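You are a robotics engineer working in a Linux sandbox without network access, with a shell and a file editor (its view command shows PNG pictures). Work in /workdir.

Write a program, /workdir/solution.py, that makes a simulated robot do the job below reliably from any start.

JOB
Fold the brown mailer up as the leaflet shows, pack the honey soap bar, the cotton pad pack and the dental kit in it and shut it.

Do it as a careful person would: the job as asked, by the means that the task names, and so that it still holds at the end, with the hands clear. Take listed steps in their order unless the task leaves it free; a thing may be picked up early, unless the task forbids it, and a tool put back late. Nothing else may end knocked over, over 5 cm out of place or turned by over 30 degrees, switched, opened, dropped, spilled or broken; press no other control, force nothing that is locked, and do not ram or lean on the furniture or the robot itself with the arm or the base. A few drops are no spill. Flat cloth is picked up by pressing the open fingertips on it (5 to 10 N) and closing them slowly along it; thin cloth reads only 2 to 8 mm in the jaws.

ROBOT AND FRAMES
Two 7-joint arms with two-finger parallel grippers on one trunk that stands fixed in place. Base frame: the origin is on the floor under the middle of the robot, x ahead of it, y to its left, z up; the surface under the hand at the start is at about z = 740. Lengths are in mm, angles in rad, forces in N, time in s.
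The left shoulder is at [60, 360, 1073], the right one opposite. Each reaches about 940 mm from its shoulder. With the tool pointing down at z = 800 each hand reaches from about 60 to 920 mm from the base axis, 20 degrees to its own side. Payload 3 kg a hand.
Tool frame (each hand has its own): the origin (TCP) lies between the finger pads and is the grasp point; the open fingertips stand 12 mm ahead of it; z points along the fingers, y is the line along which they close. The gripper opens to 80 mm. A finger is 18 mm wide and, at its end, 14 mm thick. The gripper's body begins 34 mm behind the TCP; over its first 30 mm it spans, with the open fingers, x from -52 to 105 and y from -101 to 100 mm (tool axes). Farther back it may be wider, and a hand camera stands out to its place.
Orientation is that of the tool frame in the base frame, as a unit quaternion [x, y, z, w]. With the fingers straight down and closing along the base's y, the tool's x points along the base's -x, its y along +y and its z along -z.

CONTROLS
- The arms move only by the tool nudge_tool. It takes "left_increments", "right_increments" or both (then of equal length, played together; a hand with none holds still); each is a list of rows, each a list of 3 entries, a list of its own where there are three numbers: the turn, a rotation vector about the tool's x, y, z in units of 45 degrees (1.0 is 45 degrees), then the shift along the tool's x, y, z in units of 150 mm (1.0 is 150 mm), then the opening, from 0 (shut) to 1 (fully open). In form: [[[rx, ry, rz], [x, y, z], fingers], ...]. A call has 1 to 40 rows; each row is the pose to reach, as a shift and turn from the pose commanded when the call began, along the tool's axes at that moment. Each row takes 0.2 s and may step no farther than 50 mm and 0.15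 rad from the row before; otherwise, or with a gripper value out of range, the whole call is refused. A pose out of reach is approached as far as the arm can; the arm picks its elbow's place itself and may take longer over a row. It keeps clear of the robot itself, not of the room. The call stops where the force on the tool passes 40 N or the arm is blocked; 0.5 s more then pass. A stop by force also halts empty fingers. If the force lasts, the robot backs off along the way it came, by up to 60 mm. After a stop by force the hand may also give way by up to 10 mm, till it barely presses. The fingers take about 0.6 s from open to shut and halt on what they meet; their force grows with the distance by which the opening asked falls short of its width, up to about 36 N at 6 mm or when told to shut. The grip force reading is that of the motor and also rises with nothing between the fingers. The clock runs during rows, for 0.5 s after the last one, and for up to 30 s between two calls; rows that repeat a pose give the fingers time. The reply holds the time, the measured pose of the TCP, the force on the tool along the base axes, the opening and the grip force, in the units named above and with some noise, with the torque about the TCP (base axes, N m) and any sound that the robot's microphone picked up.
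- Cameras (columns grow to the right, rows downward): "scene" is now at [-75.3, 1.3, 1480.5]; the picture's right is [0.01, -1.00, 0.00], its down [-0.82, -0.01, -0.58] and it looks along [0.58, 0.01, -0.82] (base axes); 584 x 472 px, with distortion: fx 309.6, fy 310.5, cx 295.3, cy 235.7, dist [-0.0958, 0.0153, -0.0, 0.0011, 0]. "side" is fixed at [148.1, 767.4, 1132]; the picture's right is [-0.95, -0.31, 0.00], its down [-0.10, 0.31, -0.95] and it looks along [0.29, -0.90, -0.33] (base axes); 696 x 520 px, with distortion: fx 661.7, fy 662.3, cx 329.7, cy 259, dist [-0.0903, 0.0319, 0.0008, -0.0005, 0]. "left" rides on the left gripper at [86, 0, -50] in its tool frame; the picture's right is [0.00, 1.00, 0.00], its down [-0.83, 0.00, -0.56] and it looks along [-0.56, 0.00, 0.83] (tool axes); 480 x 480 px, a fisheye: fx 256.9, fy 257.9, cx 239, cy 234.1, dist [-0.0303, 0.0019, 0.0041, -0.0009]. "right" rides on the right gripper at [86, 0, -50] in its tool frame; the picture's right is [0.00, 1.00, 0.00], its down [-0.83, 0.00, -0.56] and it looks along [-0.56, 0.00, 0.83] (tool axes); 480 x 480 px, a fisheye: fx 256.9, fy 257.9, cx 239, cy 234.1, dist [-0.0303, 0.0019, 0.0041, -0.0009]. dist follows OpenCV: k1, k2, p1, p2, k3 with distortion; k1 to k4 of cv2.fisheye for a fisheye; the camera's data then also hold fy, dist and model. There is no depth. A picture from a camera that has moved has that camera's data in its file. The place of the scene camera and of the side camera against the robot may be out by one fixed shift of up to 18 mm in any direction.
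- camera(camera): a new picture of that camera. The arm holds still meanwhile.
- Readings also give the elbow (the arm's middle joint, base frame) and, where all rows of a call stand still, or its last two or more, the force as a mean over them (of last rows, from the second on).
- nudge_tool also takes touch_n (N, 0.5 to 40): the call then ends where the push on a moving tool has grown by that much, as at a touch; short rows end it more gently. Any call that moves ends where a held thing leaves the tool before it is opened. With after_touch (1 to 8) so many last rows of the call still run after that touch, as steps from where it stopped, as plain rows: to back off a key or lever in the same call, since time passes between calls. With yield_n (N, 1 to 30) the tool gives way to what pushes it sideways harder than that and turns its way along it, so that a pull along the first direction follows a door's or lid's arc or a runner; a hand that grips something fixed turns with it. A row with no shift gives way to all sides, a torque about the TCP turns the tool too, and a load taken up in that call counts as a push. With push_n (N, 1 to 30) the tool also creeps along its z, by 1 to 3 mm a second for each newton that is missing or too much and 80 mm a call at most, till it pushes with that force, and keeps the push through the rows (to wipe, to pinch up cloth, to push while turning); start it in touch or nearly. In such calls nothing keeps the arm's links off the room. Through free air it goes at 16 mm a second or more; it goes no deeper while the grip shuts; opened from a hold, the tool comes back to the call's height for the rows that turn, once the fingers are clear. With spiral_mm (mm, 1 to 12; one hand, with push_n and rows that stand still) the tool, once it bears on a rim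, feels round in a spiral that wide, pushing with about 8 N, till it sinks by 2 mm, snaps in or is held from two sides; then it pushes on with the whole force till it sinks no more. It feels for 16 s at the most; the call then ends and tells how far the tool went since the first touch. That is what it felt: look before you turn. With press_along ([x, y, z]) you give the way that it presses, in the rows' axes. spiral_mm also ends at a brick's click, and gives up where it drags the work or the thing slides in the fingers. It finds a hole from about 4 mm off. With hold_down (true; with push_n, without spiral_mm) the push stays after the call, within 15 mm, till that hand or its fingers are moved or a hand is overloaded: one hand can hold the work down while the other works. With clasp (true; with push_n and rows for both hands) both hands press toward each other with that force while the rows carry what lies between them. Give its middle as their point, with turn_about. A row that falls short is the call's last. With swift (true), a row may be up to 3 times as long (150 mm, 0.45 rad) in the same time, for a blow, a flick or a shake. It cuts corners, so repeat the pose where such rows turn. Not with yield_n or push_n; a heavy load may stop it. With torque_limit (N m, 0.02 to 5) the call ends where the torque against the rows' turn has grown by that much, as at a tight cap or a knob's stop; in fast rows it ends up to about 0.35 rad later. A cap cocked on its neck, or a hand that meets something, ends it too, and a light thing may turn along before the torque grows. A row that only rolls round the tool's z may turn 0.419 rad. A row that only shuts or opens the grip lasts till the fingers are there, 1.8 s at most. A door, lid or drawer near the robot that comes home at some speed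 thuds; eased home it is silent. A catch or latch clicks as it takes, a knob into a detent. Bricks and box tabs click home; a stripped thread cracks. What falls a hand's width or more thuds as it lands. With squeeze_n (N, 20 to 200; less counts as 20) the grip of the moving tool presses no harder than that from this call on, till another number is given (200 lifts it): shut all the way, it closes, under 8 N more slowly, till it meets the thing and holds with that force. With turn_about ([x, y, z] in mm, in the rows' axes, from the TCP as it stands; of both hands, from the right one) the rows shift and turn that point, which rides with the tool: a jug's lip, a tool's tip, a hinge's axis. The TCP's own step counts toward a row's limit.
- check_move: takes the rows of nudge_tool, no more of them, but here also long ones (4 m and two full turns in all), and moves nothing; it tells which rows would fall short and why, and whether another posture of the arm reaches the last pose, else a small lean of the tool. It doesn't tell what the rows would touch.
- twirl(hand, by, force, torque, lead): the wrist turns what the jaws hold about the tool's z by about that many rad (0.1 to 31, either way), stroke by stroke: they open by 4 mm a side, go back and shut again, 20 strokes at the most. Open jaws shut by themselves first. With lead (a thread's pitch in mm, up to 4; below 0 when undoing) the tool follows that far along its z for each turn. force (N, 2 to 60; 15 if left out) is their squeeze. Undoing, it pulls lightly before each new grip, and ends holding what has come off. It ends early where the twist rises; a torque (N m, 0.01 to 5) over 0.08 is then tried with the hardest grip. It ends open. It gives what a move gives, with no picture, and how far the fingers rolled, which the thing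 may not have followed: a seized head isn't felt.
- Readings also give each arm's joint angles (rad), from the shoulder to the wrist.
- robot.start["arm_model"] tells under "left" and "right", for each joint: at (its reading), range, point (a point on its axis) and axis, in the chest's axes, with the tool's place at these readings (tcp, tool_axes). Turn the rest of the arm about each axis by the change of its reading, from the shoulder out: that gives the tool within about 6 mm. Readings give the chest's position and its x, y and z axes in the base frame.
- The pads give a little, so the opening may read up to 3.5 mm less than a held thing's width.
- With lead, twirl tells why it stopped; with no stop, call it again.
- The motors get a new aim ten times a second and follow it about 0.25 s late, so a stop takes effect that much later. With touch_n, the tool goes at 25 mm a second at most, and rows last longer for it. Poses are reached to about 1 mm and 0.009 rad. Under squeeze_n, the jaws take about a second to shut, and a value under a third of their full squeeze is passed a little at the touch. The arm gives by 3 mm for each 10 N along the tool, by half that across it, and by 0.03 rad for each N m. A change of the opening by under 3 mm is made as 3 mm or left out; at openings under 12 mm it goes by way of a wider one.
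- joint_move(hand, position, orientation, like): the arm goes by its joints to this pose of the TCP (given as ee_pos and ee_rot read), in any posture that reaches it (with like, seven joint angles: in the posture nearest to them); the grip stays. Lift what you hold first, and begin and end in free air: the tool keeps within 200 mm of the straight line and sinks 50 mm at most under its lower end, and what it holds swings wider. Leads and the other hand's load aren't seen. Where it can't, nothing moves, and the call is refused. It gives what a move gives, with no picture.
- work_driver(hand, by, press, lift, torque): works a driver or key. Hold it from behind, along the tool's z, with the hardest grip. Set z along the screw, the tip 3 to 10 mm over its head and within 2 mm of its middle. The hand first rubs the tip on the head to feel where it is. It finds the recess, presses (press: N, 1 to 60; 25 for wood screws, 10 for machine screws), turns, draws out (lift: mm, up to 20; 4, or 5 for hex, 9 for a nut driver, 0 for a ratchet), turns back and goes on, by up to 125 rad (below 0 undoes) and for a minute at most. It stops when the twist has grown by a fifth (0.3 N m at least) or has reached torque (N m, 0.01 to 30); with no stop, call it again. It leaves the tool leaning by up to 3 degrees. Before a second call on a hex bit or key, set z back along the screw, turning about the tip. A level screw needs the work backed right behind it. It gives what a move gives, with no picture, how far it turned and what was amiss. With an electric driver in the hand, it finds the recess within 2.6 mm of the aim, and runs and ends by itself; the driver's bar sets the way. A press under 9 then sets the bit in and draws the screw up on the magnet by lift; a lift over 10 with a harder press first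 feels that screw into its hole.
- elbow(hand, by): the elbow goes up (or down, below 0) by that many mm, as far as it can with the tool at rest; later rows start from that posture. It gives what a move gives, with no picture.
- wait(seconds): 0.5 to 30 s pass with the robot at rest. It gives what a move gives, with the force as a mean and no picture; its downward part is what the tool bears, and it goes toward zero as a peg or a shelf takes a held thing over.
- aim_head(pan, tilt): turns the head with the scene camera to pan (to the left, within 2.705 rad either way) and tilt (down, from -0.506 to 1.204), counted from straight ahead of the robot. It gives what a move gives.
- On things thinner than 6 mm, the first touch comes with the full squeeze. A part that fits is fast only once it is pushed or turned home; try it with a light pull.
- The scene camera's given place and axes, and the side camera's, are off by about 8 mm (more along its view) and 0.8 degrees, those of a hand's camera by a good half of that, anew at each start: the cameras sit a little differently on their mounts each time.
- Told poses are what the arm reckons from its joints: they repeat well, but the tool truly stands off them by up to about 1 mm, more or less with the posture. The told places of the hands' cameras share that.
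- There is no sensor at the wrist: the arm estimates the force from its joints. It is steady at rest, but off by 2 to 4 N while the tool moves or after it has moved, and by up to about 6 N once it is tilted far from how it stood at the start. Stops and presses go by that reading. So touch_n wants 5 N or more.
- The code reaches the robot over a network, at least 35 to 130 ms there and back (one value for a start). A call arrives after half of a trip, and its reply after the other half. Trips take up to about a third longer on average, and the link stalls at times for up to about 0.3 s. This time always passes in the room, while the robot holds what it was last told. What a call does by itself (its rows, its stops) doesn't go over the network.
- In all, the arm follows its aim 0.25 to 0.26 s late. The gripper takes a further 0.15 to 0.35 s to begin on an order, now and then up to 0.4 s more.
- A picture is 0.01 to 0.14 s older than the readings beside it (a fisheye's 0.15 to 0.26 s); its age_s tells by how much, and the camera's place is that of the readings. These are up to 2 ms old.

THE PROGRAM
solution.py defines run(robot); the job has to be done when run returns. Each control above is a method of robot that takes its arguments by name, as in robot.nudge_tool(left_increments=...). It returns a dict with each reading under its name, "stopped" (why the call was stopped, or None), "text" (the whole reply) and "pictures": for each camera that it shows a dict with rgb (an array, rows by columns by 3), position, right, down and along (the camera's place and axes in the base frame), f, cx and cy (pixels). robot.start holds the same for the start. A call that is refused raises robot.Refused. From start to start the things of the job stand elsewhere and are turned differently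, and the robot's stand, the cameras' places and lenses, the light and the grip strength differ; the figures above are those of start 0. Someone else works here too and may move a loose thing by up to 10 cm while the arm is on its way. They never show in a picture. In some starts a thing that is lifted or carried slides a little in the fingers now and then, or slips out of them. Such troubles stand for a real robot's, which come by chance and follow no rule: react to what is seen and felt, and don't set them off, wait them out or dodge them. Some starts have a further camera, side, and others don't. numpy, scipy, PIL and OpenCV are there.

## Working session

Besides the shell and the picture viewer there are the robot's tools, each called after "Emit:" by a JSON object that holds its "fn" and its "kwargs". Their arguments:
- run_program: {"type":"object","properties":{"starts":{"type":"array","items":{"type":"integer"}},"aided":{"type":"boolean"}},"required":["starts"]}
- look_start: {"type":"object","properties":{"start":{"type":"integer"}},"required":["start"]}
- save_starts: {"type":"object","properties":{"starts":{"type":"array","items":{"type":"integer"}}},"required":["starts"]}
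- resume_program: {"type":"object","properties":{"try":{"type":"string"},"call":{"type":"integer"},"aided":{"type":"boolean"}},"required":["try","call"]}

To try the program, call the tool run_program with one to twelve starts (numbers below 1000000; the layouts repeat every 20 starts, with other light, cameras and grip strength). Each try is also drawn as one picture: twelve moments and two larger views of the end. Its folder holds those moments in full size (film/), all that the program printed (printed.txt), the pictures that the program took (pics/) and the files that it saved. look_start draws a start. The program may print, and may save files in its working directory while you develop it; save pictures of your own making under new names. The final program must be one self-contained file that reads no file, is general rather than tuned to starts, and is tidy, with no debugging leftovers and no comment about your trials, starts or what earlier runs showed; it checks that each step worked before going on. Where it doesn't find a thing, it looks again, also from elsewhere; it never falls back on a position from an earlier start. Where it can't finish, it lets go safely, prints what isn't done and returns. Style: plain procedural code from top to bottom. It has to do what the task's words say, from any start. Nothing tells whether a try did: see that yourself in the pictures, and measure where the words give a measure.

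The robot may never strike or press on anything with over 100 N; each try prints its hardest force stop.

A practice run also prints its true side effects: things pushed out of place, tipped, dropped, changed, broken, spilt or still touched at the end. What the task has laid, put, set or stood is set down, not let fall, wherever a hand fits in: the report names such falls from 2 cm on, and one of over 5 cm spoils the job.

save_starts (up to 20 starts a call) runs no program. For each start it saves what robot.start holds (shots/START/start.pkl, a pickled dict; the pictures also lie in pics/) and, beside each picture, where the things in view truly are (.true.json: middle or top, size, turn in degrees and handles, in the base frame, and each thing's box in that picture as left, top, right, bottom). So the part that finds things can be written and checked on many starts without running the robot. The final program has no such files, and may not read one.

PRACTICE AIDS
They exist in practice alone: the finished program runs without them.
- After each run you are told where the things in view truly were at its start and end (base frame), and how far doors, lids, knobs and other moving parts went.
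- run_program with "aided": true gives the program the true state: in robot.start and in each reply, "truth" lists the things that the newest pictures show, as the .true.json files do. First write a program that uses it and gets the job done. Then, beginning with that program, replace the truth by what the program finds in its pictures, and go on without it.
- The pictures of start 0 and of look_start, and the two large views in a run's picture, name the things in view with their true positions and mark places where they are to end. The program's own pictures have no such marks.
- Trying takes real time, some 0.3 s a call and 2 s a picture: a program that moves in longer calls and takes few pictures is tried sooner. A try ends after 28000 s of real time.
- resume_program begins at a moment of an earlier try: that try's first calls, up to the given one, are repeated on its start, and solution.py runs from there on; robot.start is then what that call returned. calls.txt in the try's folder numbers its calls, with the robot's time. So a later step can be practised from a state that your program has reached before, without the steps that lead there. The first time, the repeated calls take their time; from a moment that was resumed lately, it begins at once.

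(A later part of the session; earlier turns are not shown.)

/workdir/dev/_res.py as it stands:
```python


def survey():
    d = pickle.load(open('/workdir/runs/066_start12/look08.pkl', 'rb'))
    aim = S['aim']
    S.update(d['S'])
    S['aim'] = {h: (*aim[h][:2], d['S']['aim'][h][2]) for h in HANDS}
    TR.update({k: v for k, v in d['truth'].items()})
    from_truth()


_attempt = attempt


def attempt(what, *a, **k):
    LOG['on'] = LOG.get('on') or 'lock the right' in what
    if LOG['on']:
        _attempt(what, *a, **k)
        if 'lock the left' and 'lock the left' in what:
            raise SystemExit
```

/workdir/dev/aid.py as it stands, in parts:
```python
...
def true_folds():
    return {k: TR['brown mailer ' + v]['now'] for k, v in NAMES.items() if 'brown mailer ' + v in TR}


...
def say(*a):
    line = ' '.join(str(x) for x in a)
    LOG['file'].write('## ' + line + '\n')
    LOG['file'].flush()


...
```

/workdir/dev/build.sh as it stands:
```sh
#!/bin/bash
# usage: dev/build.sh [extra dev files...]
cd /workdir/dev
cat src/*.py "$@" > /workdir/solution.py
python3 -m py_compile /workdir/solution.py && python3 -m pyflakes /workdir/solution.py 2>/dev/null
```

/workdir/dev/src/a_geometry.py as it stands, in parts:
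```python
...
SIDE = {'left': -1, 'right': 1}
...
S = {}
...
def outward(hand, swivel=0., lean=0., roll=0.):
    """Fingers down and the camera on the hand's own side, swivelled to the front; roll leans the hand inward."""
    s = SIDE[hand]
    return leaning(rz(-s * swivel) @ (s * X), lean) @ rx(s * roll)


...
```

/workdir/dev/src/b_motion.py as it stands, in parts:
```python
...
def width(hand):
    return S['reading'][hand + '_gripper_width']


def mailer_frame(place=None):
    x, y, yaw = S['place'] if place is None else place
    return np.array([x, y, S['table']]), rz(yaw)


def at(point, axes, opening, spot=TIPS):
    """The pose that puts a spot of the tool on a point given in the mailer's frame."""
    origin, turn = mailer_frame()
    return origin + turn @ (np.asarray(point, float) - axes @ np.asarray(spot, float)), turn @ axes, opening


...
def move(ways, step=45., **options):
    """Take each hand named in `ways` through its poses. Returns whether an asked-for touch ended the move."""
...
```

```bash
cd /workdir; cat dev/src/e_steps.py
```

```text
# ---------------------------------------------------------------- holding the mailer by its front wall

def wall_grip(hand, along=70., lean=20., side=None):
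    return {'hand': hand, 'along': along, 'lean': lean, 'side': side or SIDE[hand]}


def pinch(grip, fold=90., opening=0., up=46., about=(0, 0, 0), turn=np.eye(3), shift=(0, 0, 0)):
    """The pose of a pinch on the front wall, with the whole mailer turned about a point and shifted."""
    (c, s), (upright, aslant) = cos_sin(fold), cos_sin(grip['lean'])
    along_wall, out = np.array([0, -c, s]), grip['side'] * X
    point = grip['along'] * out + (0, -WALL_Y, HALF) + up * along_wall
    axes = axes_from(-upright * along_wall - aslant * out, out)
    return at(about + turn @ (point - about) + shift, turn @ axes, opening, (0, 0, 0))


def grasp_fold():
    return float(np.clip(S['fold']['front'] + 9, 78, 90))


def take_wall(grip):
    hand, fold = grip['hand'], grasp_fold()
    above = pinch(grip, fold, 56, up=115)
    move({hand: [(above[0] + 60 * Z, *above[1:]), above, pinch(grip, fold, 56)]})
    move({hand: [pinch(grip, fold)] * 4}, squeeze_n=200)
    if not 1.5 < width(hand) < 6:
        raise Stopped('the front wall is not between the fingers')
    move({hand: [pinch(grip, angle) for angle in between([fold, 90], 3)]})


def press_wall(grip, depth, fold=90.):
    move({grip['hand']: [pinch(grip, fold, shift=(0, 0, -depth))] * 3})


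def release_wall(grip):
    fold = grasp_fold()
    move({grip['hand']: [pinch(grip, angle) for angle in between([90, fold], 2)]
          + [pinch(grip, fold, opening) for opening in (20, 40, 56, 56, 56)] + [pinch(grip, fold, 56, up=125)]})


def drag(grip, goal, outline):
    """Slide the mailer by its front wall to a new place, round whatever stands in the way."""
    way = []
    for place in route(S['place'], goal, outline):
        S['place'] = place
        way.append(pinch(grip))
    move({grip['hand']: way}, step=15)


def move_mailer(stage, trial):
    grip = wall_grip('left', 40, 10)
    take_wall(grip)
    drag(grip, best_place(stage), OPEN_OUTLINE if stage == 'sides' else BOX_OUTLINE)
    release_wall(grip)


# ---------------------------------------------------------------- front and back wall

def folding_hand():
    return 'right' if -45 < wrap(S['place'][2]) < 100 else 'left'


def slide_needed():
    """The least shift of the flat mailer that brings its thumb notch within reach and onto the table."""
    shifts = np.array([(x, y, 0.) for x in range(-100, 101, 10) for y in range(-100, 101, 10)])
    places = S['place'] + shifts
    notch, camera = np.moveaxis(spread(places, [(0, -135), (0, -250)]), 1, 0)
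    reach = np.linalg.norm(notch - SHOULDER[folding_hand()], axis=1)
    elbow_room = np.linalg.norm(camera - SHOULDER[OTHER[folding_hand()]], axis=1)
    cost = (np.linalg.norm(shifts, axis=1) / 10 + np.maximum(reach - 750, 0) / 2 + np.maximum(130 - elbow_room, 0) / 2
            + shortfall('inside', places, [(-60, -115), (60, -115)], 0)
            + shortfall('inside', places, [(0, 55)], 70) + shortfall('clear', places, FLAT_OUTLINE, 3))
    return shifts[np.argmin(cost)]


def slide_flat(trial):
    """Press on the flat mailer and stroke it along; it follows the fingertips about half way."""
    shift = slide_needed()
    hand = min(HANDS, key=lambda h: np.linalg.norm(S['place'][:2] - SHOULDER[h]))
    axes = mailer_frame()[1].T @ parked(hand)[1]
    stroke = mailer_frame()[1].T @ shift * min(2., 90 / np.linalg.norm(shift))
    start = np.array([0, 50, 0]) - stroke / 4
    move({hand: [at(start + 90 * Z, axes, 80), at(start + 10 * Z, axes, 80)]})
    touch_down(hand, 12)
    move({hand: [shifted(hand, (0, 0, -3.5))] * 2})
    move({hand: [shifted(hand, stroke), shifted(hand, stroke + 60 * Z)]}, step=8)


def pry_front_wall(hand, across, first):
    """Push the shut fingers into the thumb notch and lift the wall's edge by friction."""
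    upright, radius = leaning(-Y), WALL_HEIGHT + 3

    def on_edge(angle):
        point = rx(-angle) @ (0, -radius, 0.7 - HALF) + (across, -WALL_Y, HALF)
        return at(point, upright, 0, FLANK)

    move({hand: on_edge(first)}, step=3)
    radius -= 6
    for _ in range(5):
        move({hand: [on_edge(first)] * 3}, step=1.2)
        missing = 3.5 + give(hand)[1]
        if missing < 0.4:
            break
        radius -= min(1.2 * missing, 2.5)
    move({hand: [on_edge(angle) for angle in between([first, first + 12], 3)]}, step=2)
    move({hand: [on_edge(angle) for angle in between([first + 12, 56], 18)]}, step=5)


def fold_front_wall(trial):
    folder = folding_hand()
    holder = OTHER[folder]
    upright, across, first = leaning(-Y), (2., 4., 0., 3.)[trial], S['fold']['front']

    def behind_wall(angle, gap=0.):
        axes = leaning(-Y, np.interp(angle, (22, 70), (10, 25)))
        edge = rx(-angle) @ (0, -WALL_HEIGHT, -HALF) + (0, -WALL_Y, HALF)
        past = axes[:, 2] if angle < 65 else rx(-angle) @ Y
        return at(edge + 10 * past - gap * Y, axes, 0, FLANK)

    if first < 15:
        move({folder: [at((0, -45, 120), upright, 0), at((0, -45, 9), upright, 0)]})
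        touch_down(folder, 14)
        position, axes = measured(folder)
        S['table'] = (position + axes @ TIPS)[2] - 2 * HALF - 0.4
        move({folder: [at((0, -45, 12), upright, 0), at((across, -110, 30), upright, 0),
                       at((across, -139, 28), upright, 0), at((across, -139, 12), upright, 0)]}, step=20)
    brace = leaning(rz(-np.clip(wrap(S['place'][2]) + 75, 0, 25) * (holder == 'right')) @ Y, 30)
    move({holder: [at((0, 27, 150), brace, 70), at((0, 27, 14), brace, 70)]})
    hold_down(holder, 18, (0, 3))
    if first < 15:
        pry_front_wall(folder, across, max(first, 0))
        first = 22
        move({folder: [shifted(folder, (0, -28, 0)), behind_wall(first, 8)]})
    else:
        move({folder: [at((0, -135, 100), leaning(-Y, 10), 0), behind_wall(first, 12)]})
    move({folder: [behind_wall(angle) for angle in between([first, 122], 20)]})
    wait(8)
    move({folder: [behind_wall(angle) for angle in range(120, 55, -10)]
          + [behind_wall(55, 12), at((0, -120, 95), leaning(-Y, 20), 0)]})
    move({holder: [shifted(holder, (0, 20, 130)), parked(holder)]})


def turn_mailer(trial):
    """Bring a mailer that lies far round into the working place."""
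    goal = best_place('swing')
    turn = wrap(goal[2] - S['place'][2])

    def strain(grip):
        bearing = wrap(S['place'][2] + (90 - 90 * grip['side']), WRIST_MIDDLE[grip['hand']])
        twist = max(abs(bearing + share * turn - WRIST_MIDDLE[grip['hand']]) for share in (0, 1))
        return np.linalg.norm(pinch(grip)[0][:2] - SHOULDER[grip['hand']]) + 20 * max(twist - 125, 0)

    grip = min((wall_grip(hand, 30, 0, side) for hand in HANDS for side in (-1, 1)), key=strain)
    move({OTHER[grip['hand']]: shifted(OTHER[grip['hand']], (0, 0, 60))})
    take_wall(grip)
    drag(grip, goal, WALLED_OUTLINE)
    release_wall(grip)


def fold_back_wall(trial):
    """Hold the back wall on the table and swing the floor over it, which creases the wall past upright."""
    grip, brace = wall_grip('left'), ry(14) @ leaning(Y, 26)
    hinge = np.array([0, WALL_Y, HALF])

    def swung(angle, squeeze):
        return pinch(grip, max(90, angle - 38) - angle, about=hinge, turn=rx(-angle), shift=squeeze * rx(-angle) @ Y)

    take_wall(grip)
    drag(grip, best_place('swing'), WALLED_OUTLINE)
    move({'right': [at((120, 108, 150), brace, 0), at((65, 108, 40), brace, 0), at((65, 108, 16), brace, 0)]})
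    hold_down('right', 20)
    try:
        move({'left': [swung(angle, np.clip((angle - 60) / 15, 0, 2)) for angle in range(3, 109, 3)]})
        move({'right': [shifted('right', (0, 5, 12)), shifted('right', (20, 25, 30)),
                        at((290, 150, 80), leaning(Y, 20), 0)]})
        move({'left': [swung(angle, 2) for angle in between([108, 141], 12)]})
        wait(10)
    finally:
        reached = min(range(0, 142, 3), key=lambda a: np.linalg.norm(swung(a, 0)[0] - measured('left')[0]))
        move({'left': [swung(angle, -2 * (70 < angle < 110)) for angle in between([reached, 0], 30)]})
    # The swing has bent the front wall outward, so it is creased once more.
    move({'left': [pinch(grip, angle) for angle in between([90, 118], 8)], 'right': shifted('right', (0, 0, 20))})
    wait(8)
    move({'left': [pinch(grip, angle) for angle in between([118, 90], 5)]})
    move({'right': at((330, 60, 220), outward('right', 0), 80)})
    drag(grip, best_place('sides'), OPEN_OUTLINE)
    release_wall(grip)


# ---------------------------------------------------------------- ears and side walls

def inner_finger(hand, x, y, z, lean=0., opening=80., roll=0., depth=7.):
    """Fingers that close across the mailer, with the tip of the one nearer its middle at this point."""
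    s = SIDE[hand]
    return at((s * x, y, z), outward(hand, 90, lean, roll), opening, (0, s * (opening / 2 + depth), 12))


def fold_front_ear(hand):
    move({hand: [inner_finger(hand, 160, -90, 130), inner_finger(hand, 134, -85, 32)]})
    move({hand: [inner_finger(hand, x, y, 32) for x, y in ((134, -45), (125, -30), (105, -28), (75, -28), (65, -30))]},
         step=10)
    wait(5)
    move({hand: [inner_finger(hand, 90, -28, 32), inner_finger(hand, 135, -28, 32), inner_finger(hand, 180, 0, 110)]},
         step=20)


def start_back_ear(hand):
    """Turn the ear forward between the fingers, under the lid's wing; a mere push would bring the wall along."""
    s, tilt = SIDE[hand], rx(90 - S['fold']['back']).T

    def on_ear(angle, opening=None, gap=0., back=0.):
        opening = opening or np.interp(angle, (15, 60), (50, 14))
        turn = tilt @ rz(-s * angle)
        point = (s * 95, WALL_Y, HALF) + turn @ (s * 40, HALF + gap, 42)
        return at(point, turn @ outward(hand, 0, 37), opening, (0, -s * opening / 2, back))

    first = S['fold'][hand + ' back ear']
    outside = on_ear(first, 70, 10, 50)
    move({hand: [(outside[0] + mailer_frame()[1] @ (s * 60, -20, 50), *outside[1:]), outside, on_ear(first, 70, 10)]},
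         step=30)
    move({hand: [on_ear(first, 60, 5)] + [on_ear(angle) for angle in between([first, 88], 20)]})
    wait(3)
    move({hand: [on_ear(angle, 14 + (88 - angle)) for angle in between([88, 52], 6)]
          + [on_ear(52, 50, 10), on_ear(52, 50, 10, 70)]}, step=20)


def fold_back_ear(hand):
    wall = WALL_Y - 5 + 48 / np.tan(np.radians(S['fold']['back']))
    if S['fold'][hand + ' back ear'] < 35:
        start_back_ear(hand)
    move({hand: [inner_finger(hand, 182, wall - 10, 95, 22), inner_finger(hand, 168, wall - 4, 36, 22)]})
    sweep = ((146, 5), (135, 16), (120, 29), (100, 34), (75, 31), (60, 25))
    move({hand: [inner_finger(hand, x, wall - ahead, 36, 22) for x, ahead in sweep]}, step=10)
    wait(7)
    move({hand: [inner_finger(hand, 90, wall - 35, 36, 22), inner_finger(hand, 135, wall - 35, 36, 22),
                 inner_finger(hand, 180, 10, 110, 10)]}, step=20)


def ears_folded(hand):
    return min(S['fold'][f'{hand} {end} ear'] for end in ('front', 'back')) > 72


def fold_ears(hand, trial):
    grip = wall_grip(OTHER[hand])
    take_wall(grip)
    press_wall(grip, 6)
    if S['fold'][hand + ' front ear'] <= 72:
        fold_front_ear(hand)
    if S['fold'][hand + ' back ear'] <= 72:
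        fold_back_ear(hand)
    release_wall(grip)


def crease_side(hand, trial):
    """Roll the mailer onto its side flap, which then stands off the table."""
    grip, s = wall_grip(hand, 60, -10), SIDE[hand]

    def rolled(angle):
        return pinch(grip, about=np.array([s * SIDE_X, 0, HALF]), turn=ry(s * angle),
                     shift=(0, 0, -2 * np.clip((angle - 30) / 20, 0, 1)))

    take_wall(grip)
    move({hand: [rolled(angle) for angle in between([0, 60], 20)]})
    wait(5)
    move({hand: [rolled(angle) for angle in between([60, 0], 12)]})
    release_wall(grip)


def clamp_ears(hand):
    """Draw the back wall upright with the palm on its ear, then pinch the tips of both ears together."""
    s, axes = SIDE[hand], outward(hand, 90)

    def on_ear(back, lift, opening=40.):
        point = rx(back) @ (0, 54.2, 40.5) + (s * 100, WALL_Y - 17, HALF + lift)
        return at(point, axes, opening, (0, 0, PALM))

    first = S['fold']['back'] - 4
    move({hand: [at((s * 200, 0, 130), axes, 40), at((s * 100, 15, 85), axes, 40), on_ear(first, 6)]})
    move({hand: [on_ear(first, -3.5)] * 2}, step=2)
    move({hand: [on_ear(back, -3.5) for back in between([first, 91], 10)]}, step=3)
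    move({hand: [on_ear(90, -5, 0)] * 5}, squeeze_n=200)
    if not 1.5 < width(hand) < 9:
        raise Stopped('the ears are not between the fingers')


def release_ears(hand):
    s = SIDE[hand]
    move({hand: [shifted(hand, (0, 0, 5), opening) for opening in (15, 30, 40, 40, 40)]
          + [shifted(hand, (0, 0, 20), 40), shifted(hand, (s * 50, 0, 85), 40)]})


def roll_side(hand):
    """Lift the side flap by its edge and fold it over the ears with the back of a finger."""
    curled = S['fold'][hand + ' top'] + S['fold'][hand + ' inner'] > 50
    length = WALL_HEIGHT + 4 if curled else 134

    def finger(x, z, opening=80., roll=-15.):
        return inner_finger(hand, x, -8, z, 0, opening, roll, 13)

    def under_edge(angle, gap=0.):
        c, s = cos_sin(angle)
        share = 1 if curled else np.clip((angle - 30) / 30, 0, 1)
        below = 10 if curled else 12 + max(angle - 30, 0) / 4
        return finger(SIDE_X + length * c + gap, HALF + length * s - below, 50 + 30 * share, -8 - 7 * share)

    first = min(S['fold'][hand + ' wall'], 60)
    move({hand: [finger(270, 170, 50, -8), under_edge(first, 25), under_edge(first, 3)]})
    if move({hand: [under_edge(angle) for angle in between([first, 88], 9)]}, step=10, touch_n=14):
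        raise Stopped('the side flap has caught on something')
    if width(OTHER[hand]) < 1.5:
        raise Stopped('the mailer has slipped out of the other hand')
    over = ((100, 68), (92, 76), (72, 78), (58, 70)) if curled else ((80, 102), (66, 95), (56, 84))
    move({hand: [finger(x, z) for x, z in (*over, (56, 30))]}, step=5)
    move({hand: [finger(62, 28, 60), finger(68, 27, 40), finger(70, 27, 28), finger(70, 27, 28)]}, step=4)


def lock_side(hand, forward):
    """Close on the double wall till its tabs stand over their slots, and press on its top till they click.

    Forward of the middle, the hand passes the other one while that holds the ears opposite.
    """
    def astride(z, opening, roll=0.):
        return at((SIDE[hand] * 95, -8 - 20 * forward, z + 2.5 * forward), outward(hand, 90, 8 * forward, roll), opening)

    clicks = S['clicks']
    move({hand: [astride(25, 28, -15), astride(25, 24)]}, step=4)
    for _ in range(7):
        move({hand: [astride(25, 0)] * 5}, squeeze_n=200)
        if width(hand) < 12:
            break
        # The pad grips the inner wall's edge; opening a little lets it slide down.
        move({hand: [astride(25, width(hand) + 5)] * 3})
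    for gap in (9.8, 9.4, 10.2, 8.8) * 4:
        move({hand: [astride(25, 14)] * 3 + [astride(25, gap)] * 3}, step=4)
        move({hand: [astride(16, gap)] * 3}, step=2)
        move({hand: astride(25, gap)}, step=4)
        if S['clicks'] > clicks:
            S['locked'].add(hand)
            move({hand: [astride(25, 14)] * 3})
            move({hand: [astride(16, 14)] * 2}, step=2)
            break
    move({hand: [astride(25, 14)] + [astride(26, 48)] * 3 + [astride(45, 48, -10), astride(110, 48, -10)]})


def side_locked(hand):
    return hand in S['locked'] and S['fold'][hand + ' wall'] > 84


def fold_side(hand, trial):
    holder = OTHER[hand]
    if holder in S['locked']:
        grip = wall_grip(holder, 60)
        take_wall(grip)
        press_wall(grip, 6, 89)
        roll_side(hand)
        release_wall(grip)
        park(holder)
        lock_side(hand, forward=False)
    else:
        grip = wall_grip(hand, 70, 15)
        take_wall(grip)
        press_wall(grip, 3, 91)
        clamp_ears(holder)
        release_wall(grip)
        roll_side(hand)
        lock_side(hand, forward=True)
        release_ears(holder)


# ---------------------------------------------------------------- lid, wings and tuck flap

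def tuck_pinch(hand, across, lid, tilt, opening, up=33., lean=0.):
    """A pinch on the tuck flap, which then points `tilt` forward from the vertical."""
    point = lid_edge(lid) + across * X + up * (rx(tilt) @ Z)
    return at(point, rx(tilt) @ outward(hand, 0, lean), opening, (0, 0, 0))


def take_tuck(hand, across, lid, tilt, lean=0.):
    move({hand: [tuck_pinch(hand, across + 50 * SIDE[hand], lid, tilt, 70, 120, lean),
                 tuck_pinch(hand, across, lid, tilt, 70, 90, lean), tuck_pinch(hand, across, lid, tilt, 70, lean=lean)]})
    set_fingers(hand, 0, 5, squeeze_n=200)
    if not 1.5 < width(hand) < 6:
        raise Stopped('the tuck flap is not between the fingers')


def release_tuck(hand):
    position, axes, _ = S['aim'][hand]
    move({hand: [(position, axes, opening) for opening in (30, 70, 70, 70)] + [(position - 75 * axes[:, 2], axes, 70)]})


def bend_lid_back(trial):
    """Bend the lid back, out of the way of the packing hand; that also creases the tuck flap."""
    grip = wall_grip('left', 60)
    lid, tilt = S['fold']['lid'], S['fold']['lid'] + S['fold']['tuck']
    take_wall(grip)
    drag(grip, best_place('packing'), BOX_OUTLINE)
    press_wall(grip, 5, 89)
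    take_tuck('right', 45, lid, tilt)
    move({'right': [tuck_pinch('right', 45, *key, 0) for key in between([(lid, tilt), (-76, 16)], 20)]})
    wait(8)
    move({'right': [tuck_pinch('right', 45, *key, 0) for key in between([(-76, 16), (-43, 10)], 7)]})
    release_tuck('right')
    release_wall(grip)


def fold_wing(hand, trial):
    """One hand holds the lid by its tuck flap, the other sweeps the wing round with a finger."""
    holder, s, lid = OTHER[hand], SIDE[hand], S['fold']['lid']

    def finger(x, y, swivel=0., z=128.):
        point = LID_HINGE + rx(lid) @ ((s * x, y, z) - LID_HINGE)
        return at(point, rx(lid) @ outward(hand, swivel, 78), 80, (0, -s * 40, 12))

    sweep = [(125, 58), (120, 40), (107, 24), (89, 14, 3), (68, 13, 6), (55, 24, 6), (53, 27.5 + 3 * trial, 6)]
    take_tuck(holder, s * 52, lid, -4, 5)
    move({hand: [finger(260, 60, 0, 240), finger(200, 85), finger(127, 80)]})
    move({hand: [finger(*key) for key in sweep]}, step=6)
    wait(8)
    move({hand: [finger(*key) for key in sweep[-2:2:-1]] + [finger(130, 5), finger(230, 5)]}, step=15)
    release_tuck(holder)
    move({hand: finger(270, 30, 0, 230), holder: shifted(holder, (-s * 90, 0, 20))})


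def raise_lid(trial):
    """Crease the tuck flap with the palm and bring the lid forward, while the left hand stops the box."""
    lid, tuck = S['fold']['lid'], S['fold']['tuck']
    ceiling = lid_edge(0)[2] + 3

    def stop(y, z):
        return at((0, y, z), outward('left', 90, 38), 70, FLANK)

    def palm(point, ahead, tilt):
        """The palm on a point that lies `ahead` of the rear finger."""
        return at(point, rx(tilt) @ outward('right'), 80, (0, ahead - 40, PALM))

    def cupped(angle):
        if angle < 0:
            return palm(lid_edge(angle) + 3 * Z, HALF, min(0, (angle + 10) / 5))
        behind = (ceiling - 46 - LID_HINGE[2]) * np.tan(np.radians(angle))
        return palm((0, WALL_Y - behind, ceiling), HALF, 0)

    tip = lid_edge(lid) + TUCK_LENGTH * (rx(lid + tuck) @ Z)
    flat = lid_edge(-30) + TUCK_LENGTH * (rx(86) @ Z)
    move({'right': [palm(tip + 70 * Z, 60, -15), palm(tip + 10 * Z, 60, -15)],
          'left': [stop(-150, 150), stop(-100, 50), stop(-61, 45)]})
    move({'right': [palm(tip + share * (flat - tip) + HALF * Z, 60, 11 * share - 15) for share in (0.2, 0.5, 0.8, 1)]},
         step=4)
    wait(8)
    move({'right': [cupped(angle) for angle in between([-30, 26], 20)]}, step=6)
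    wait(8)
    move({'right': [cupped(angle) for angle in between([26, 0], 6)]}, step=8)
    move({'right': [shifted('right', (0, 4, 12)), shifted('right', (0, 8, 90))],
          'left': [stop(-100, 50), stop(-160, 140)]}, step=15)


def shut_lid(trial):
    """Hold lid and tuck flap as a V between the fingertips and swing them in till the flap is behind the wall."""
    lid, tuck = S['fold']['lid'], S['fold']['tuck']

    def on_tuck(lid, tuck, tilt, opening, gap=0.):
        point = lid_edge(lid) + rx(lid + tuck) @ (0, HALF + gap, 38)
        return at(point, rx(tilt) @ outward('right'), opening, (0, opening / 2, 12))

    def on_lid(lid, tilt, opening, gap=0.):
        point = LID_HINGE + rx(lid) @ (0, HALF + gap, LID_LENGTH - 38)
        return at(point, rx(tilt) @ outward('right'), opening, (0, -opening / 2, 12))

    tilt = min(lid + tuck - 104, -22)
    ahead = max(lid, 18)
    move({'right': [on_tuck(lid, tuck, -10, 80, 80), on_tuck(lid, tuck, tilt, 80, 40), on_tuck(lid, tuck, tilt, 80, 6)]})
    keys = [(lid, tuck, tilt, 80), (ahead + 2, max(tuck, 90), ahead - 40, 80), (ahead + 8, 112, ahead - 26, 70),
            (ahead + 10, 112, ahead - 24, 47), (48, 112, 14, 47), (66, 112, 32, 47)]
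    move({'right': [on_tuck(*key) for key in between(keys, 6)]}, step=6)
    move({'right': [on_lid(66, 32, opening) for opening in (52, 60, 70, 80, 80)]})
    move({'right': [on_lid(*key, 80) for key in between([(66, 32), (78, 16)], 6)]}, step=4)
    move({'right': [on_lid(*key, 80) for key in between([(78, 16), (90, 8)], 6)]}, step=2, touch_n=12)
    move({'right': [shifted('right', (0, 0, 12)), shifted('right', (0, 0, 90))]}, step=10)


def press_lid(trial):
    axes = outward('right', 90)
    move({'right': [at((0, -42, 160), axes, 60), at((0, -42, lid_edge(S['fold']['lid'])[2] + 10), axes, 60)]})
    move({'right': at((0, -42, LID_HINGE[2] - 5 - 3 * trial), axes, 60)}, step=1.5, touch_n=12 + 6 * trial)
    move({'right': [shifted('right', (0, 0, 12)), shifted('right', (0, 0, 90))]}, step=10)
```

```bash
cd /workdir; cat dev/aid.py dev/aid_truth.py dev/res.sh dev/f.sh dev/sum.sh; ls runs | tail -30; nproc; df -h /workdir | tail -1
```

```text
# ---------------------------------------------------------------- DEV AID
import pickle, sys, traceback
TR = {}
NAMES = {'front': 'front wall', 'back': 'back wall', 'lid': 'lid', 'tuck': 'tuck flap'}
for _h in HANDS:
    NAMES.update({f'{_h} front ear': f'{_h} front ear', f'{_h} back ear': f'{_h} back ear', f'{_h} wall': f'{_h} outer wall',
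                  f'{_h} top': f'{_h} wall top', f'{_h} inner': f'{_h} inner wall', f'{_h} wing': f'{_h} lid wing'})
SHORT = {k: (k[0].upper() if ' ' not in k else ''.join(w[0] for w in k.replace('wing', 'g').replace('wall', 'o').split())) for k in NAMES}
LOG = {'calls': 0, 'n': 0, 'fresh': set()}
np.set_printoptions(precision=1, suppress=True, linewidth=200)
_note = note


def true_folds():
    return {k: TR['brown mailer ' + v]['now'] for k, v in NAMES.items() if 'brown mailer ' + v in TR}


def state():
    m = TR.get('brown mailer')
    return (' '.join(f'{SHORT[k]}={v:.0f}' for k, v in true_folds().items() if abs(v) > 1.5)
            + (f" M{[int(v) for v in m['centre']]} y{m['yaw']:.0f} t{m['tilt']}" if m else ''))


def note(reading):
    _note(reading)
    f = sys._getframe(1)
    names = []
    while f and f.f_code.co_name != 'attempt' and len(names) < 4:
        names.append(f'{f.f_code.co_name}:{f.f_lineno}' if f.f_code.co_name not in ('move', 'wait') else '')
        f = f.f_back
    extra = [l for l in reading['text'].split('\n') if not l.startswith(('clock', 'left_', 'right_', 'chest', 'head ', 'stops so', 'left joints', 'right joints'))]
    hands = ''
    if 'place' in S and not reading.get('pictures'):
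        o, T = mailer_frame()
        for h in HANDS:
            p, R = measured(h)
            F = T.T @ np.array(reading[h + '_wrist_force'])
            if p[2] < S['table'] + 240:
                hands += f" |{h[0]} {np.rint(T.T @ (p + R @ TIPS - o)).astype(int)} F{np.rint(F).astype(int)} w{width(h):.{1 if width(h) < 15 else 0}f} q{np.array(reading[h + '_joint angles'])[[2, 4, 5, 6]]}"
    LOG['file'].write(f"{LOG['calls']} t{reading['clock']:.0f} {' '.join(n for n in names if n)}{hands} {state()} {'!! ' + ' '.join(extra)[:200] if extra else ''}\n")
    LOG['file'].flush()
    return reading


def true_place():
    m = TR['brown mailer']
    place = np.array([*m['centre'][:2], m['yaw']], float)
    return place


def keep(what, views):
    LOG['n'] += 1
    pickle.dump({'what': what, 'call': LOG['calls'], 'truth': dict(TR), 'fresh': set(LOG['fresh']),
                 'views': [{k: v for k, v in view.items() if k != 'tint'} for view in views],
                 'S': {k: v for k, v in S.items() if k not in ('robot', 'reading')}}, open(f"look{LOG['n']:02d}.pkl", 'wb'))


def say(*a):
    line = ' '.join(str(x) for x in a)
    LOG['file'].write('## ' + line + '\n')
    LOG['file'].flush()


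print = say


def from_truth():
    S['place'] = true_place()
    S['fold'].update(true_folds())
    for name in GOODS:
        if name in TR:
            S['goods'][name] = np.array([*TR[name]['centre'], TR[name]['yaw']], float)


def goods_text():
    o, T = mailer_frame(true_place())
    return ' '.join(f"{n.split()[1]}{np.rint(T.T @ (np.array(TR[n]['centre']) - o)).astype(int)}y{wrap(TR[n]['yaw'] - true_place()[2], 0, 180):.0f}t{TR[n]['tilt']}" for n in GOODS if n in TR)


_run = run


class Spy:
    def __init__(self, robot):
        self.robot, self.start, self.Refused = robot, robot.start, robot.Refused

    def __getattr__(self, name):
        def call(**kw):
            LOG['calls'] += 1
            reading = getattr(self.robot, name)(**kw)
            for t in reading.get('truth', []):
                TR[t['name']] = t
                LOG['fresh'].add(t['name'])
            return reading
        return call


def run(robot):
    LOG['file'] = open('log.txt', 'w')
    for t in robot.start.get('truth', []):
        TR[t['name']] = t
    try:
        _run(Spy(robot))
    except SystemExit:
        pass
    except Exception:
        say(traceback.format_exc()[-900:])


def look(what=''):
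    LOG['fresh'] = set()
    park()
    views = [shoot(c) for c in ('scene', 'left', 'right')]
    keep(what, views)
    from_truth()
    stale = [SHORT[k] for k, v in NAMES.items() if 'brown mailer ' + v not in LOG['fresh']]
    say(f"LOOK{LOG['n']} c{LOG['calls']} t{S['reading']['clock']:.0f} {what}:", state(), 'stale', *stale, goods_text() if 'pack' in what or 'lid' in what else '')


def look_at_good(name):
    keep('hover ' + name, [shoot('left')])
    from_truth()


def survey():
    from_truth()
    move({hand: (np.array([420, -SIDE[hand] * 440, 1050.]), parked(hand)[1], 80) for hand in HANDS})
    views = [shoot('scene')]
    map_table(views[0])
    origin = mailer_frame()[0] + mailer_frame()[1] @ (0, 50, 0)
    for ahead, aside, height, bearing, lean in ((-60, 190, 250, 130, 0), (60, 170, 200, 80, -8), (-30, 240, 282, 110, 0)):
        move({hand: (origin + (ahead, -SIDE[hand] * aside, height), leaning(rz(-SIDE[hand] * bearing) @ X, lean), 80) for hand in HANDS})
        views += [shoot(hand) for hand in HANDS]
    keep('survey', views)
    look('start')
    say('places', *[(s, best_place(s)) for s in STAGES], 'slide', slide_needed())
#!/bin/bash
# usage: res.sh RUN_startN lookNumber 'first step' 'last step' [extra files]; builds a resumable solution.py
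cat > /workdir/dev/_res.py <<P


def survey():
    d = pickle.load(open('/workdir/runs/$1/look$(printf %02d $2).pkl', 'rb'))
    aim = S['aim']
    S.update(d['S'])
    S['aim'] = {h: (*aim[h][:2], d['S']['aim'][h][2]) for h in HANDS}
    TR.update({k: v for k, v in d['truth'].items()})
    from_truth()


_attempt = attempt


def attempt(what, *a, **k):
    LOG['on'] = LOG.get('on') or '$3' in what
    if LOG['on']:
        _attempt(what, *a, **k)
        if '$4' and '$4' in what:
            raise SystemExit
P
/workdir/dev/build.sh aid.py aid_truth.py _res.py ${@:5}
python3 -c "
import pickle; d=pickle.load(open('/workdir/runs/$1/look$(printf %02d $2).pkl','rb')); print('resume at call',d['call'],d['what'])"
#!/bin/bash
# usage: f.sh RUN from to ; compact call lines, only changed angles
/workdir/dev/lg.sh $1 $2 $3 400 | sed -E 's/q\[[^]]*\]//g; s/ (fold_side|fold_box|shut_box|pack_goods):[0-9]+//; s/ +/ /g; s/; the commanded.*//' | python3 -c "
import sys,re
last={}
for l in sys.stdin:
    def f(m):
        k,v=m.group(1),int(m.group(2)); o=last.get(k)
        if o is not None and abs(o-v)<1: return ''
        last[k]=v; return m.group(0)
    def g(m):
        o=last.get('M'); last['M']=m.group(0)
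        return '' if o==m.group(0) else m.group(0)
    print(re.sub(r' M\[.*?t\d+',g,re.sub(r' ([a-zA-Z]{1,3})=(-?\d+)',f,l.rstrip()))[:230])
"
#!/bin/bash
# usage: sum.sh RUN  -> looks and trouble of each start
for d in /workdir/runs/$1_*/; do echo "=== $d"; grep -E '^##|!!' $d/log.txt | grep -v 'as much as\|changed by as m\|^## places\|start:' | sed -E 's/ stale( [a-zA-Z]{1,3})*( |$)/ /; s/q\[[^]]*\]//g; s/\(the readings are from.*//; s/ +/ /g; s/\[ /[/g; s/^## LOOK/L/; s/, 74[0-2]\]/]/' | python3 -c "
import sys,re
last={}
for l in sys.stdin:
    def f(m):
        k,v=m.group(1),int(m.group(2)); o=last.get(k); 
        if o is not None and abs(o-v)<3: return ''
        last[k]=v; return m.group(0)
    print(re.sub(r' ([a-zA-Z]{1,3})=(-?\d+)',f,l.rstrip())[:${2:-230}])
"; done
053_start18
054_start18
055_start18
056_start18
057_start18
058_start18
059_start18
060_start18
061_start7
062_start18
063_start18
064_start18
064_start2
065_start18
065_start2
065_start3
065_start7
066_start10
066_start12
066_start18
066_start2
066_start3
066_start7
067_start12
068_start12
069_start12
070_start12
071_start12
072_start12
073_start12
2
/dev/vda        252G  2.1G   80G   3% /
```

```bash
cd /workdir; cat > dev/_x.py <<'P'


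def fine(hand, tag):
    f = true_folds()
    o, t, i = (f[f'{hand} {k}'] for k in ('wall', 'top', 'inner'))
    x = 98.3 + 65 * np.cos(np.radians(o)) + 6.8 * np.cos(np.radians(o + t)) + 65.5 * np.cos(np.radians(o + t + i))
    z = 1.5 + 65 * np.sin(np.radians(o)) + 6.8 * np.sin(np.radians(o + t)) + 65.5 * np.sin(np.radians(o + t + i))
    F = mailer_frame()[1].T @ np.array(S['reading'][hand + '_wrist_force'])
    say(f"FINE {tag:8s} o{o:.1f} t{t:.1f} i{i:.1f} tab x{x:.2f} z{z:.2f} w{width(hand):.1f} g{S['reading'][hand + '_grip_force']:.0f} F{np.rint(F).astype(int)} F{f['front']:.1f} B{f['back']:.1f} e{f[hand + ' front ear']:.1f} {f[hand + ' back ear']:.1f} c{S['clicks']}")


def lock_side(hand, forward):
    def astride(z, opening, roll=0.):
        return at((SIDE[hand] * 95, -8 - 20 * forward, z + 2.5 * forward), outward(hand, 90, 8 * forward, roll), opening)

    clicks = S['clicks']
    move({hand: [astride(25, 28, -15), astride(25, 24)]}, step=4)
    fine(hand, 'start')
    for _ in range(7):
        move({hand: [astride(25, 0)] * 5}, squeeze_n=200)
        fine(hand, 'pump')
        if width(hand) < 12:
            break
        move({hand: [astride(25, width(hand) + 5)] * 3})
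    for squeeze in (20, 20, 200, 20, 200, 20, 200, 200):
        move({hand: [astride(25, 14)] * 4})
        fine(hand, 'open14')
        move({hand: [astride(25, 0)] * 7}, squeeze_n=squeeze)
        fine(hand, f'sq{squeeze}')
        for z in (18, 15, 13):
            move({hand: [astride(z, 0)] * 3}, step=1.5)
            fine(hand, f'z{z}')
            if S['reading'][hand + '_wrist_force'][2] > 29:
                break
        move({hand: [astride(22, 0)] * 2}, step=3)
        fine(hand, 'up')
        move({hand: [astride(23, 13)] * 4})
        fine(hand, 'open13')
        move({hand: [astride(16, 13)] * 3}, step=2)
        fine(hand, 'press')
        move({hand: astride(25, 13)}, step=4)
        if S['clicks'] > clicks:
            S['locked'].add(hand)
            break
    move({hand: [astride(25, 14)] + [astride(26, 48)] * 3 + [astride(45, 48, -10), astride(110, 48, -10)]})
    if hand not in S['locked']:
        raise SystemExit
P
dev/res.sh 066_start12 8 'lock the right' 'lock the left' _x.py
```

```text
resume at call 134 crease the right side
```

Emit:
{"fn": "resume_program", "kwargs": {"try": "066_start12", "call": 134, "aided": true}}

```text
start 12: the program ran to its end; ended at 515 s after 72 calls; force stops 0; side effects: none; picture: runs/074_start12/film.png
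truly, at the start (base frame, mm): brown mailer middle [475.0, -120.0, 741.0], turned 143.0 degrees; honey soap bar middle [503.0, 227.0, 753.0], turned 82.0 degrees; brown mailer inside top [473.0, -123.0, 743.0], turned 143.0 degrees; cotton pad pack middle [424.0, 254.0, 752.0], turned 75.0 degrees; dental kit middle [354.0, 277.0, 752.0], turned 69.0 degrees; brown mailer front wall middle [530.0, -48.0, 741.0], turned to 0.0 degrees (shut 90.0, open 0.0); brown mailer left outer wall middle [580.0, -199.0, 741.0], turned to -0.0 degrees (shut 90.0, open 0.0); brown mailer left front ear middle [625.0, -122.0, 741.0], turned to -0.0 degrees (shut 90.0, open 0.0); brown mailer left wall top middle [608.0, -221.0, 741.0], turned to 0.0 degrees (shut 90.0, open 0.0); brown mailer back wall middle [421.0, -191.0, 741.0], turned to -0.0 degrees (shut 90.0, open 0.0); brown mailer left back ear middle [518.0, -263.0, 741.0], turned to 0.0 degrees (shut 90.0, open 0.0); brown mailer left inner wall middle [636.0, -242.0, 741.0], turned to 0.0 degrees (shut 90.0, open 0.0); welcome goods tray middle [432.0, 251.0, 744.0], turned 72.0 degrees; brown mailer right front ear middle [433.0, 24.0, 741.0], turned to -0.0 degrees (shut 90.0, open 0.0); brown mailer right outer wall middle [371.0, -40.0, 741.0], turned to -0.0 degrees (shut 90.0, open 0.0); brown mailer right back ear middle [326.0, -117.0, 741.0], turned to 0.0 degrees (shut 90.0, open 0.0)
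truly, at the end (base frame, mm): brown mailer middle [499.0, -163.0, 741.0], turned -84.0 degrees; honey soap bar middle [503.0, 227.0, 753.0], turned 82.0 degrees; brown mailer inside top [503.0, -163.0, 743.0], turned -84.0 degrees; cotton pad pack middle [424.0, 254.0, 752.0], turned 75.0 degrees; dental kit middle [354.0, 277.0, 752.0], turned 69.0 degrees; brown mailer left lid wing middle [546.0, -47.0, 863.0], turned to -1.1 degrees (shut 90.0, open 0.0); brown mailer right lid wing middle [567.0, -268.0, 863.0], turned to -0.6 degrees (shut 90.0, open 0.0); brown mailer left wall top middle [490.0, -69.0, 807.0], turned to 89.4 degrees (shut 90.0, open 0.0); brown mailer tuck flap middle [556.0, -158.0, 947.0], turned to 0.0 degrees (shut 90.0, open 0.0); brown mailer right wall top middle [508.0, -258.0, 807.0], turned to 87.3 degrees (shut 90.0, open 0.0); brown mailer left outer wall middle [489.0, -65.0, 774.0], turned to 89.6 degrees (shut 90.0, open 0.0); brown mailer right front ear middle [476.0, -261.0, 773.0], turned to 89.5 degrees (shut 90.0, open 0.0); brown mailer right outer wall middle [509.0, -261.0, 774.0], turned to 89.6 degrees (shut 90.0, open 0.0); brown mailer left inner wall middle [490.0, -72.0, 775.0], turned to 89.9 degrees (shut 90.0, open 0.0); brown mailer left front ear middle [458.0, -72.0, 773.0], turned to 89.5 degrees (shut 90.0, open 0.0); brown mailer right inner wall middle [508.0, -254.0, 775.0], turned to 92.0 degrees (shut 90.0, open 0.0)
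truly, parts that move: brown mailer front wall turns from 90 (shut) to 0 (open) degrees: 0 at the start, -39 to 121.8 on the way, 89.3 at the end; brown mailer left outer wall turns from 90 (shut) to 0 (open) degrees: -0 at the start, -2.7 to 90.4 on the way, 89.6 at the end; brown mailer left front ear turns from 90 (shut) to 0 (open) degrees: -0 at the start, -0 to 160.4 on the way, 89.5 at the end; brown mailer left wall top turns from 90 (shut) to 0 (open) degrees: 0 at the start, 0 to 97.8 on the way, 89.4 at the end; brown mailer back wall turns from 90 (shut) to 0 (open) degrees: -0 at the start, -0 to 138.2 on the way, 90.3 at the end; brown mailer left back ear turns from 90 (shut) to 0 (open) degrees: 0 at the start, -0.8 to 159.2 on the way, 89.5 at the end; brown mailer left inner wall turns from 90 (shut) to 0 (open) degrees: 0 at the start, 0 to 108.3 on the way, 89.9 at the end; brown mailer right front ear turns from 90 (shut) to 0 (open) degrees: -0 at the start, -0 to 157.1 on the way, 89.5 at the end
```

```bash
cd /workdir; grep -E '^##|!!' runs/074_start12/log.txt | sed -E 's/q\[[^]]*\]//g; s/ +/ /g' | cut -c1-190
```

```text
## FINE start o89.1 t97.5 i64.0 tab x70.81 z3.93 w25.2 g1 F[-2 1 1] F88.4 B90.8 e89.5 89.5 c0
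## FINE pump o90.0 t82.7 i83.4 tab x75.82 z3.78 w18.0 g36 F[1 2 3] F88.5 B90.8 e89.6 89.6 c0
## FINE pump o90.0 t70.4 i109.7 tab x92.01 z3.28 w9.3 g36 F[ 2 2 -1] F86.7 B90.8 e89.6 89.6 c0
## FINE open14 o89.8 t69.6 i108.5 tab x89.76 z3.44 w14.2 g0 F[ 1 1 -1] F86.7 B90.8 e89.5 89.5 c0
## FINE sq20 o89.9 t69.3 i109.4 tab x90.46 z3.43 w9.9 g20 F[ 1 2 -1] F86.6 B90.8 e89.6 89.6 c0
20 t414 lock_side:1263 fold_side:843 |l [-100 2 9] F[3 0 8] w2.9 |r [ 94 -27 28] F[ 3 1 20] w9.6 F=87 B=91 lfe=87 lbe=86 rfe=90 rbe=90 ro=90 rt=81 ri=99 M[493, -169, 741] y-86 t0 !! heard: c
## FINE z18 o90.0 t81.0 i99.4 tab x92.04 z2.07 w9.6 g19 F[ 3 1 20] F86.6 B90.8 e89.6 89.6 c2
## FINE z15 o90.3 t81.1 i99.2 tab x91.92 z2.02 w9.6 g19 F[ 5 2 22] F86.6 B90.8 e89.9 89.8 c2
## FINE z13 o90.0 t81.8 i98.6 tab x92.03 z1.97 w9.6 g19 F[ 4 1 26] F86.6 B90.8 e89.6 89.6 c2
## FINE up o89.7 t81.8 i98.5 tab x91.92 z2.00 w9.3 g19 F[0 3 0] F86.6 B90.8 e89.5 89.5 c2
## FINE open13 o89.6 t81.7 i97.6 tab x90.77 z2.04 w13.3 g0 F[1 1 0] F86.6 B90.8 e89.5 89.5 c2
## FINE press o90.4 t88.4 i92.0 tab x91.96 z1.15 w13.3 g0 F[ 0 1 14] F86.7 B90.8 e90.0 90.0 c2
## LOOK1 c33 t432 lock the right side: F=87 B=91 lfe=86 lbe=86 rfe=90 rbe=90 ro=90 rt=87 ri=92 M[494, -165, 741] y-85 t0 stale F B lo rbe ri 
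## LOOK2 c45 t459 crease the left side: F=90 B=90 lfe=87 lbe=88 lo=31 rfe=90 rbe=90 ro=90 rt=87 ri=92 M[496, -164, 741] y-85 t0 stale F B L rbe ri 
## FINE start o89.1 t97.8 i62.5 tab x69.52 z4.36 w24.6 g1 F[0 1 2] F89.3 B90.4 e89.5 89.5 c2
## FINE pump o90.0 t71.8 i108.3 tab x91.95 z3.12 w9.3 g36 F[-1 -1 2] F89.3 B90.3 e89.6 89.6 c2
## FINE open14 o89.7 t78.8 i100.5 tab x90.83 z2.36 w14.2 g0 F[ 0 1 -1] F89.3 B90.3 e89.6 89.5 c2
## FINE sq20 o89.7 t79.5 i100.8 tab x91.96 z2.27 w9.3 g24 F[ 0 1 -1] F89.3 B90.3 e89.5 89.5 c2
## FINE z18 o90.4 t79.5 i100.8 tab x91.95 z2.20 w9.3 g23 F[-6 -2 18] F89.3 B90.3 e90.0 90.0 c2
61 t501 lock_side:1263 fold_side:835 |l [-95 -6 26] F[-6 -3 24] w9.3 F=89 B=90 lfe=90 lbe=90 lo=90 lt=80 li=101 rfe=90 rbe=90 ro=90 rt=87 ri=92 M[499, -163, 741] y-85 t0 !! heard: click, cli
## FINE z15 o90.4 t79.5 i100.8 tab x91.95 z2.20 w9.3 g24 F[-6 -3 24] F89.3 B90.3 e90.0 90.0 c4
## FINE z13 o90.4 t79.6 i100.7 tab x91.95 z2.18 w9.6 g22 F[-6 -3 24] F89.3 B90.3 e90.0 90.0 c4
## FINE up o90.0 t79.9 i100.4 tab x91.95 z2.19 w9.3 g21 F[0 0 4] F89.3 B90.3 e89.6 89.6 c4
## FINE open13 o89.7 t80.1 i99.1 tab x90.69 z2.22 w13.3 g0 F[0 0 1] F89.3 B90.3 e89.5 89.5 c4
## FINE press o90.4 t89.4 i89.9 tab x90.70 z1.02 w13.3 g0 F[-1 -3 14] F89.3 B90.3 e90.1 90.0 c4
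## LOOK3 c72 t515 lock the left side: F=89 B=90 lfe=90 lbe=90 lo=90 lt=89 li=90 rfe=90 rbe=90 ro=90 rt=87 ri=92 M[499, -163, 741] y-84 t0 stale F B L lbe rbe 
```

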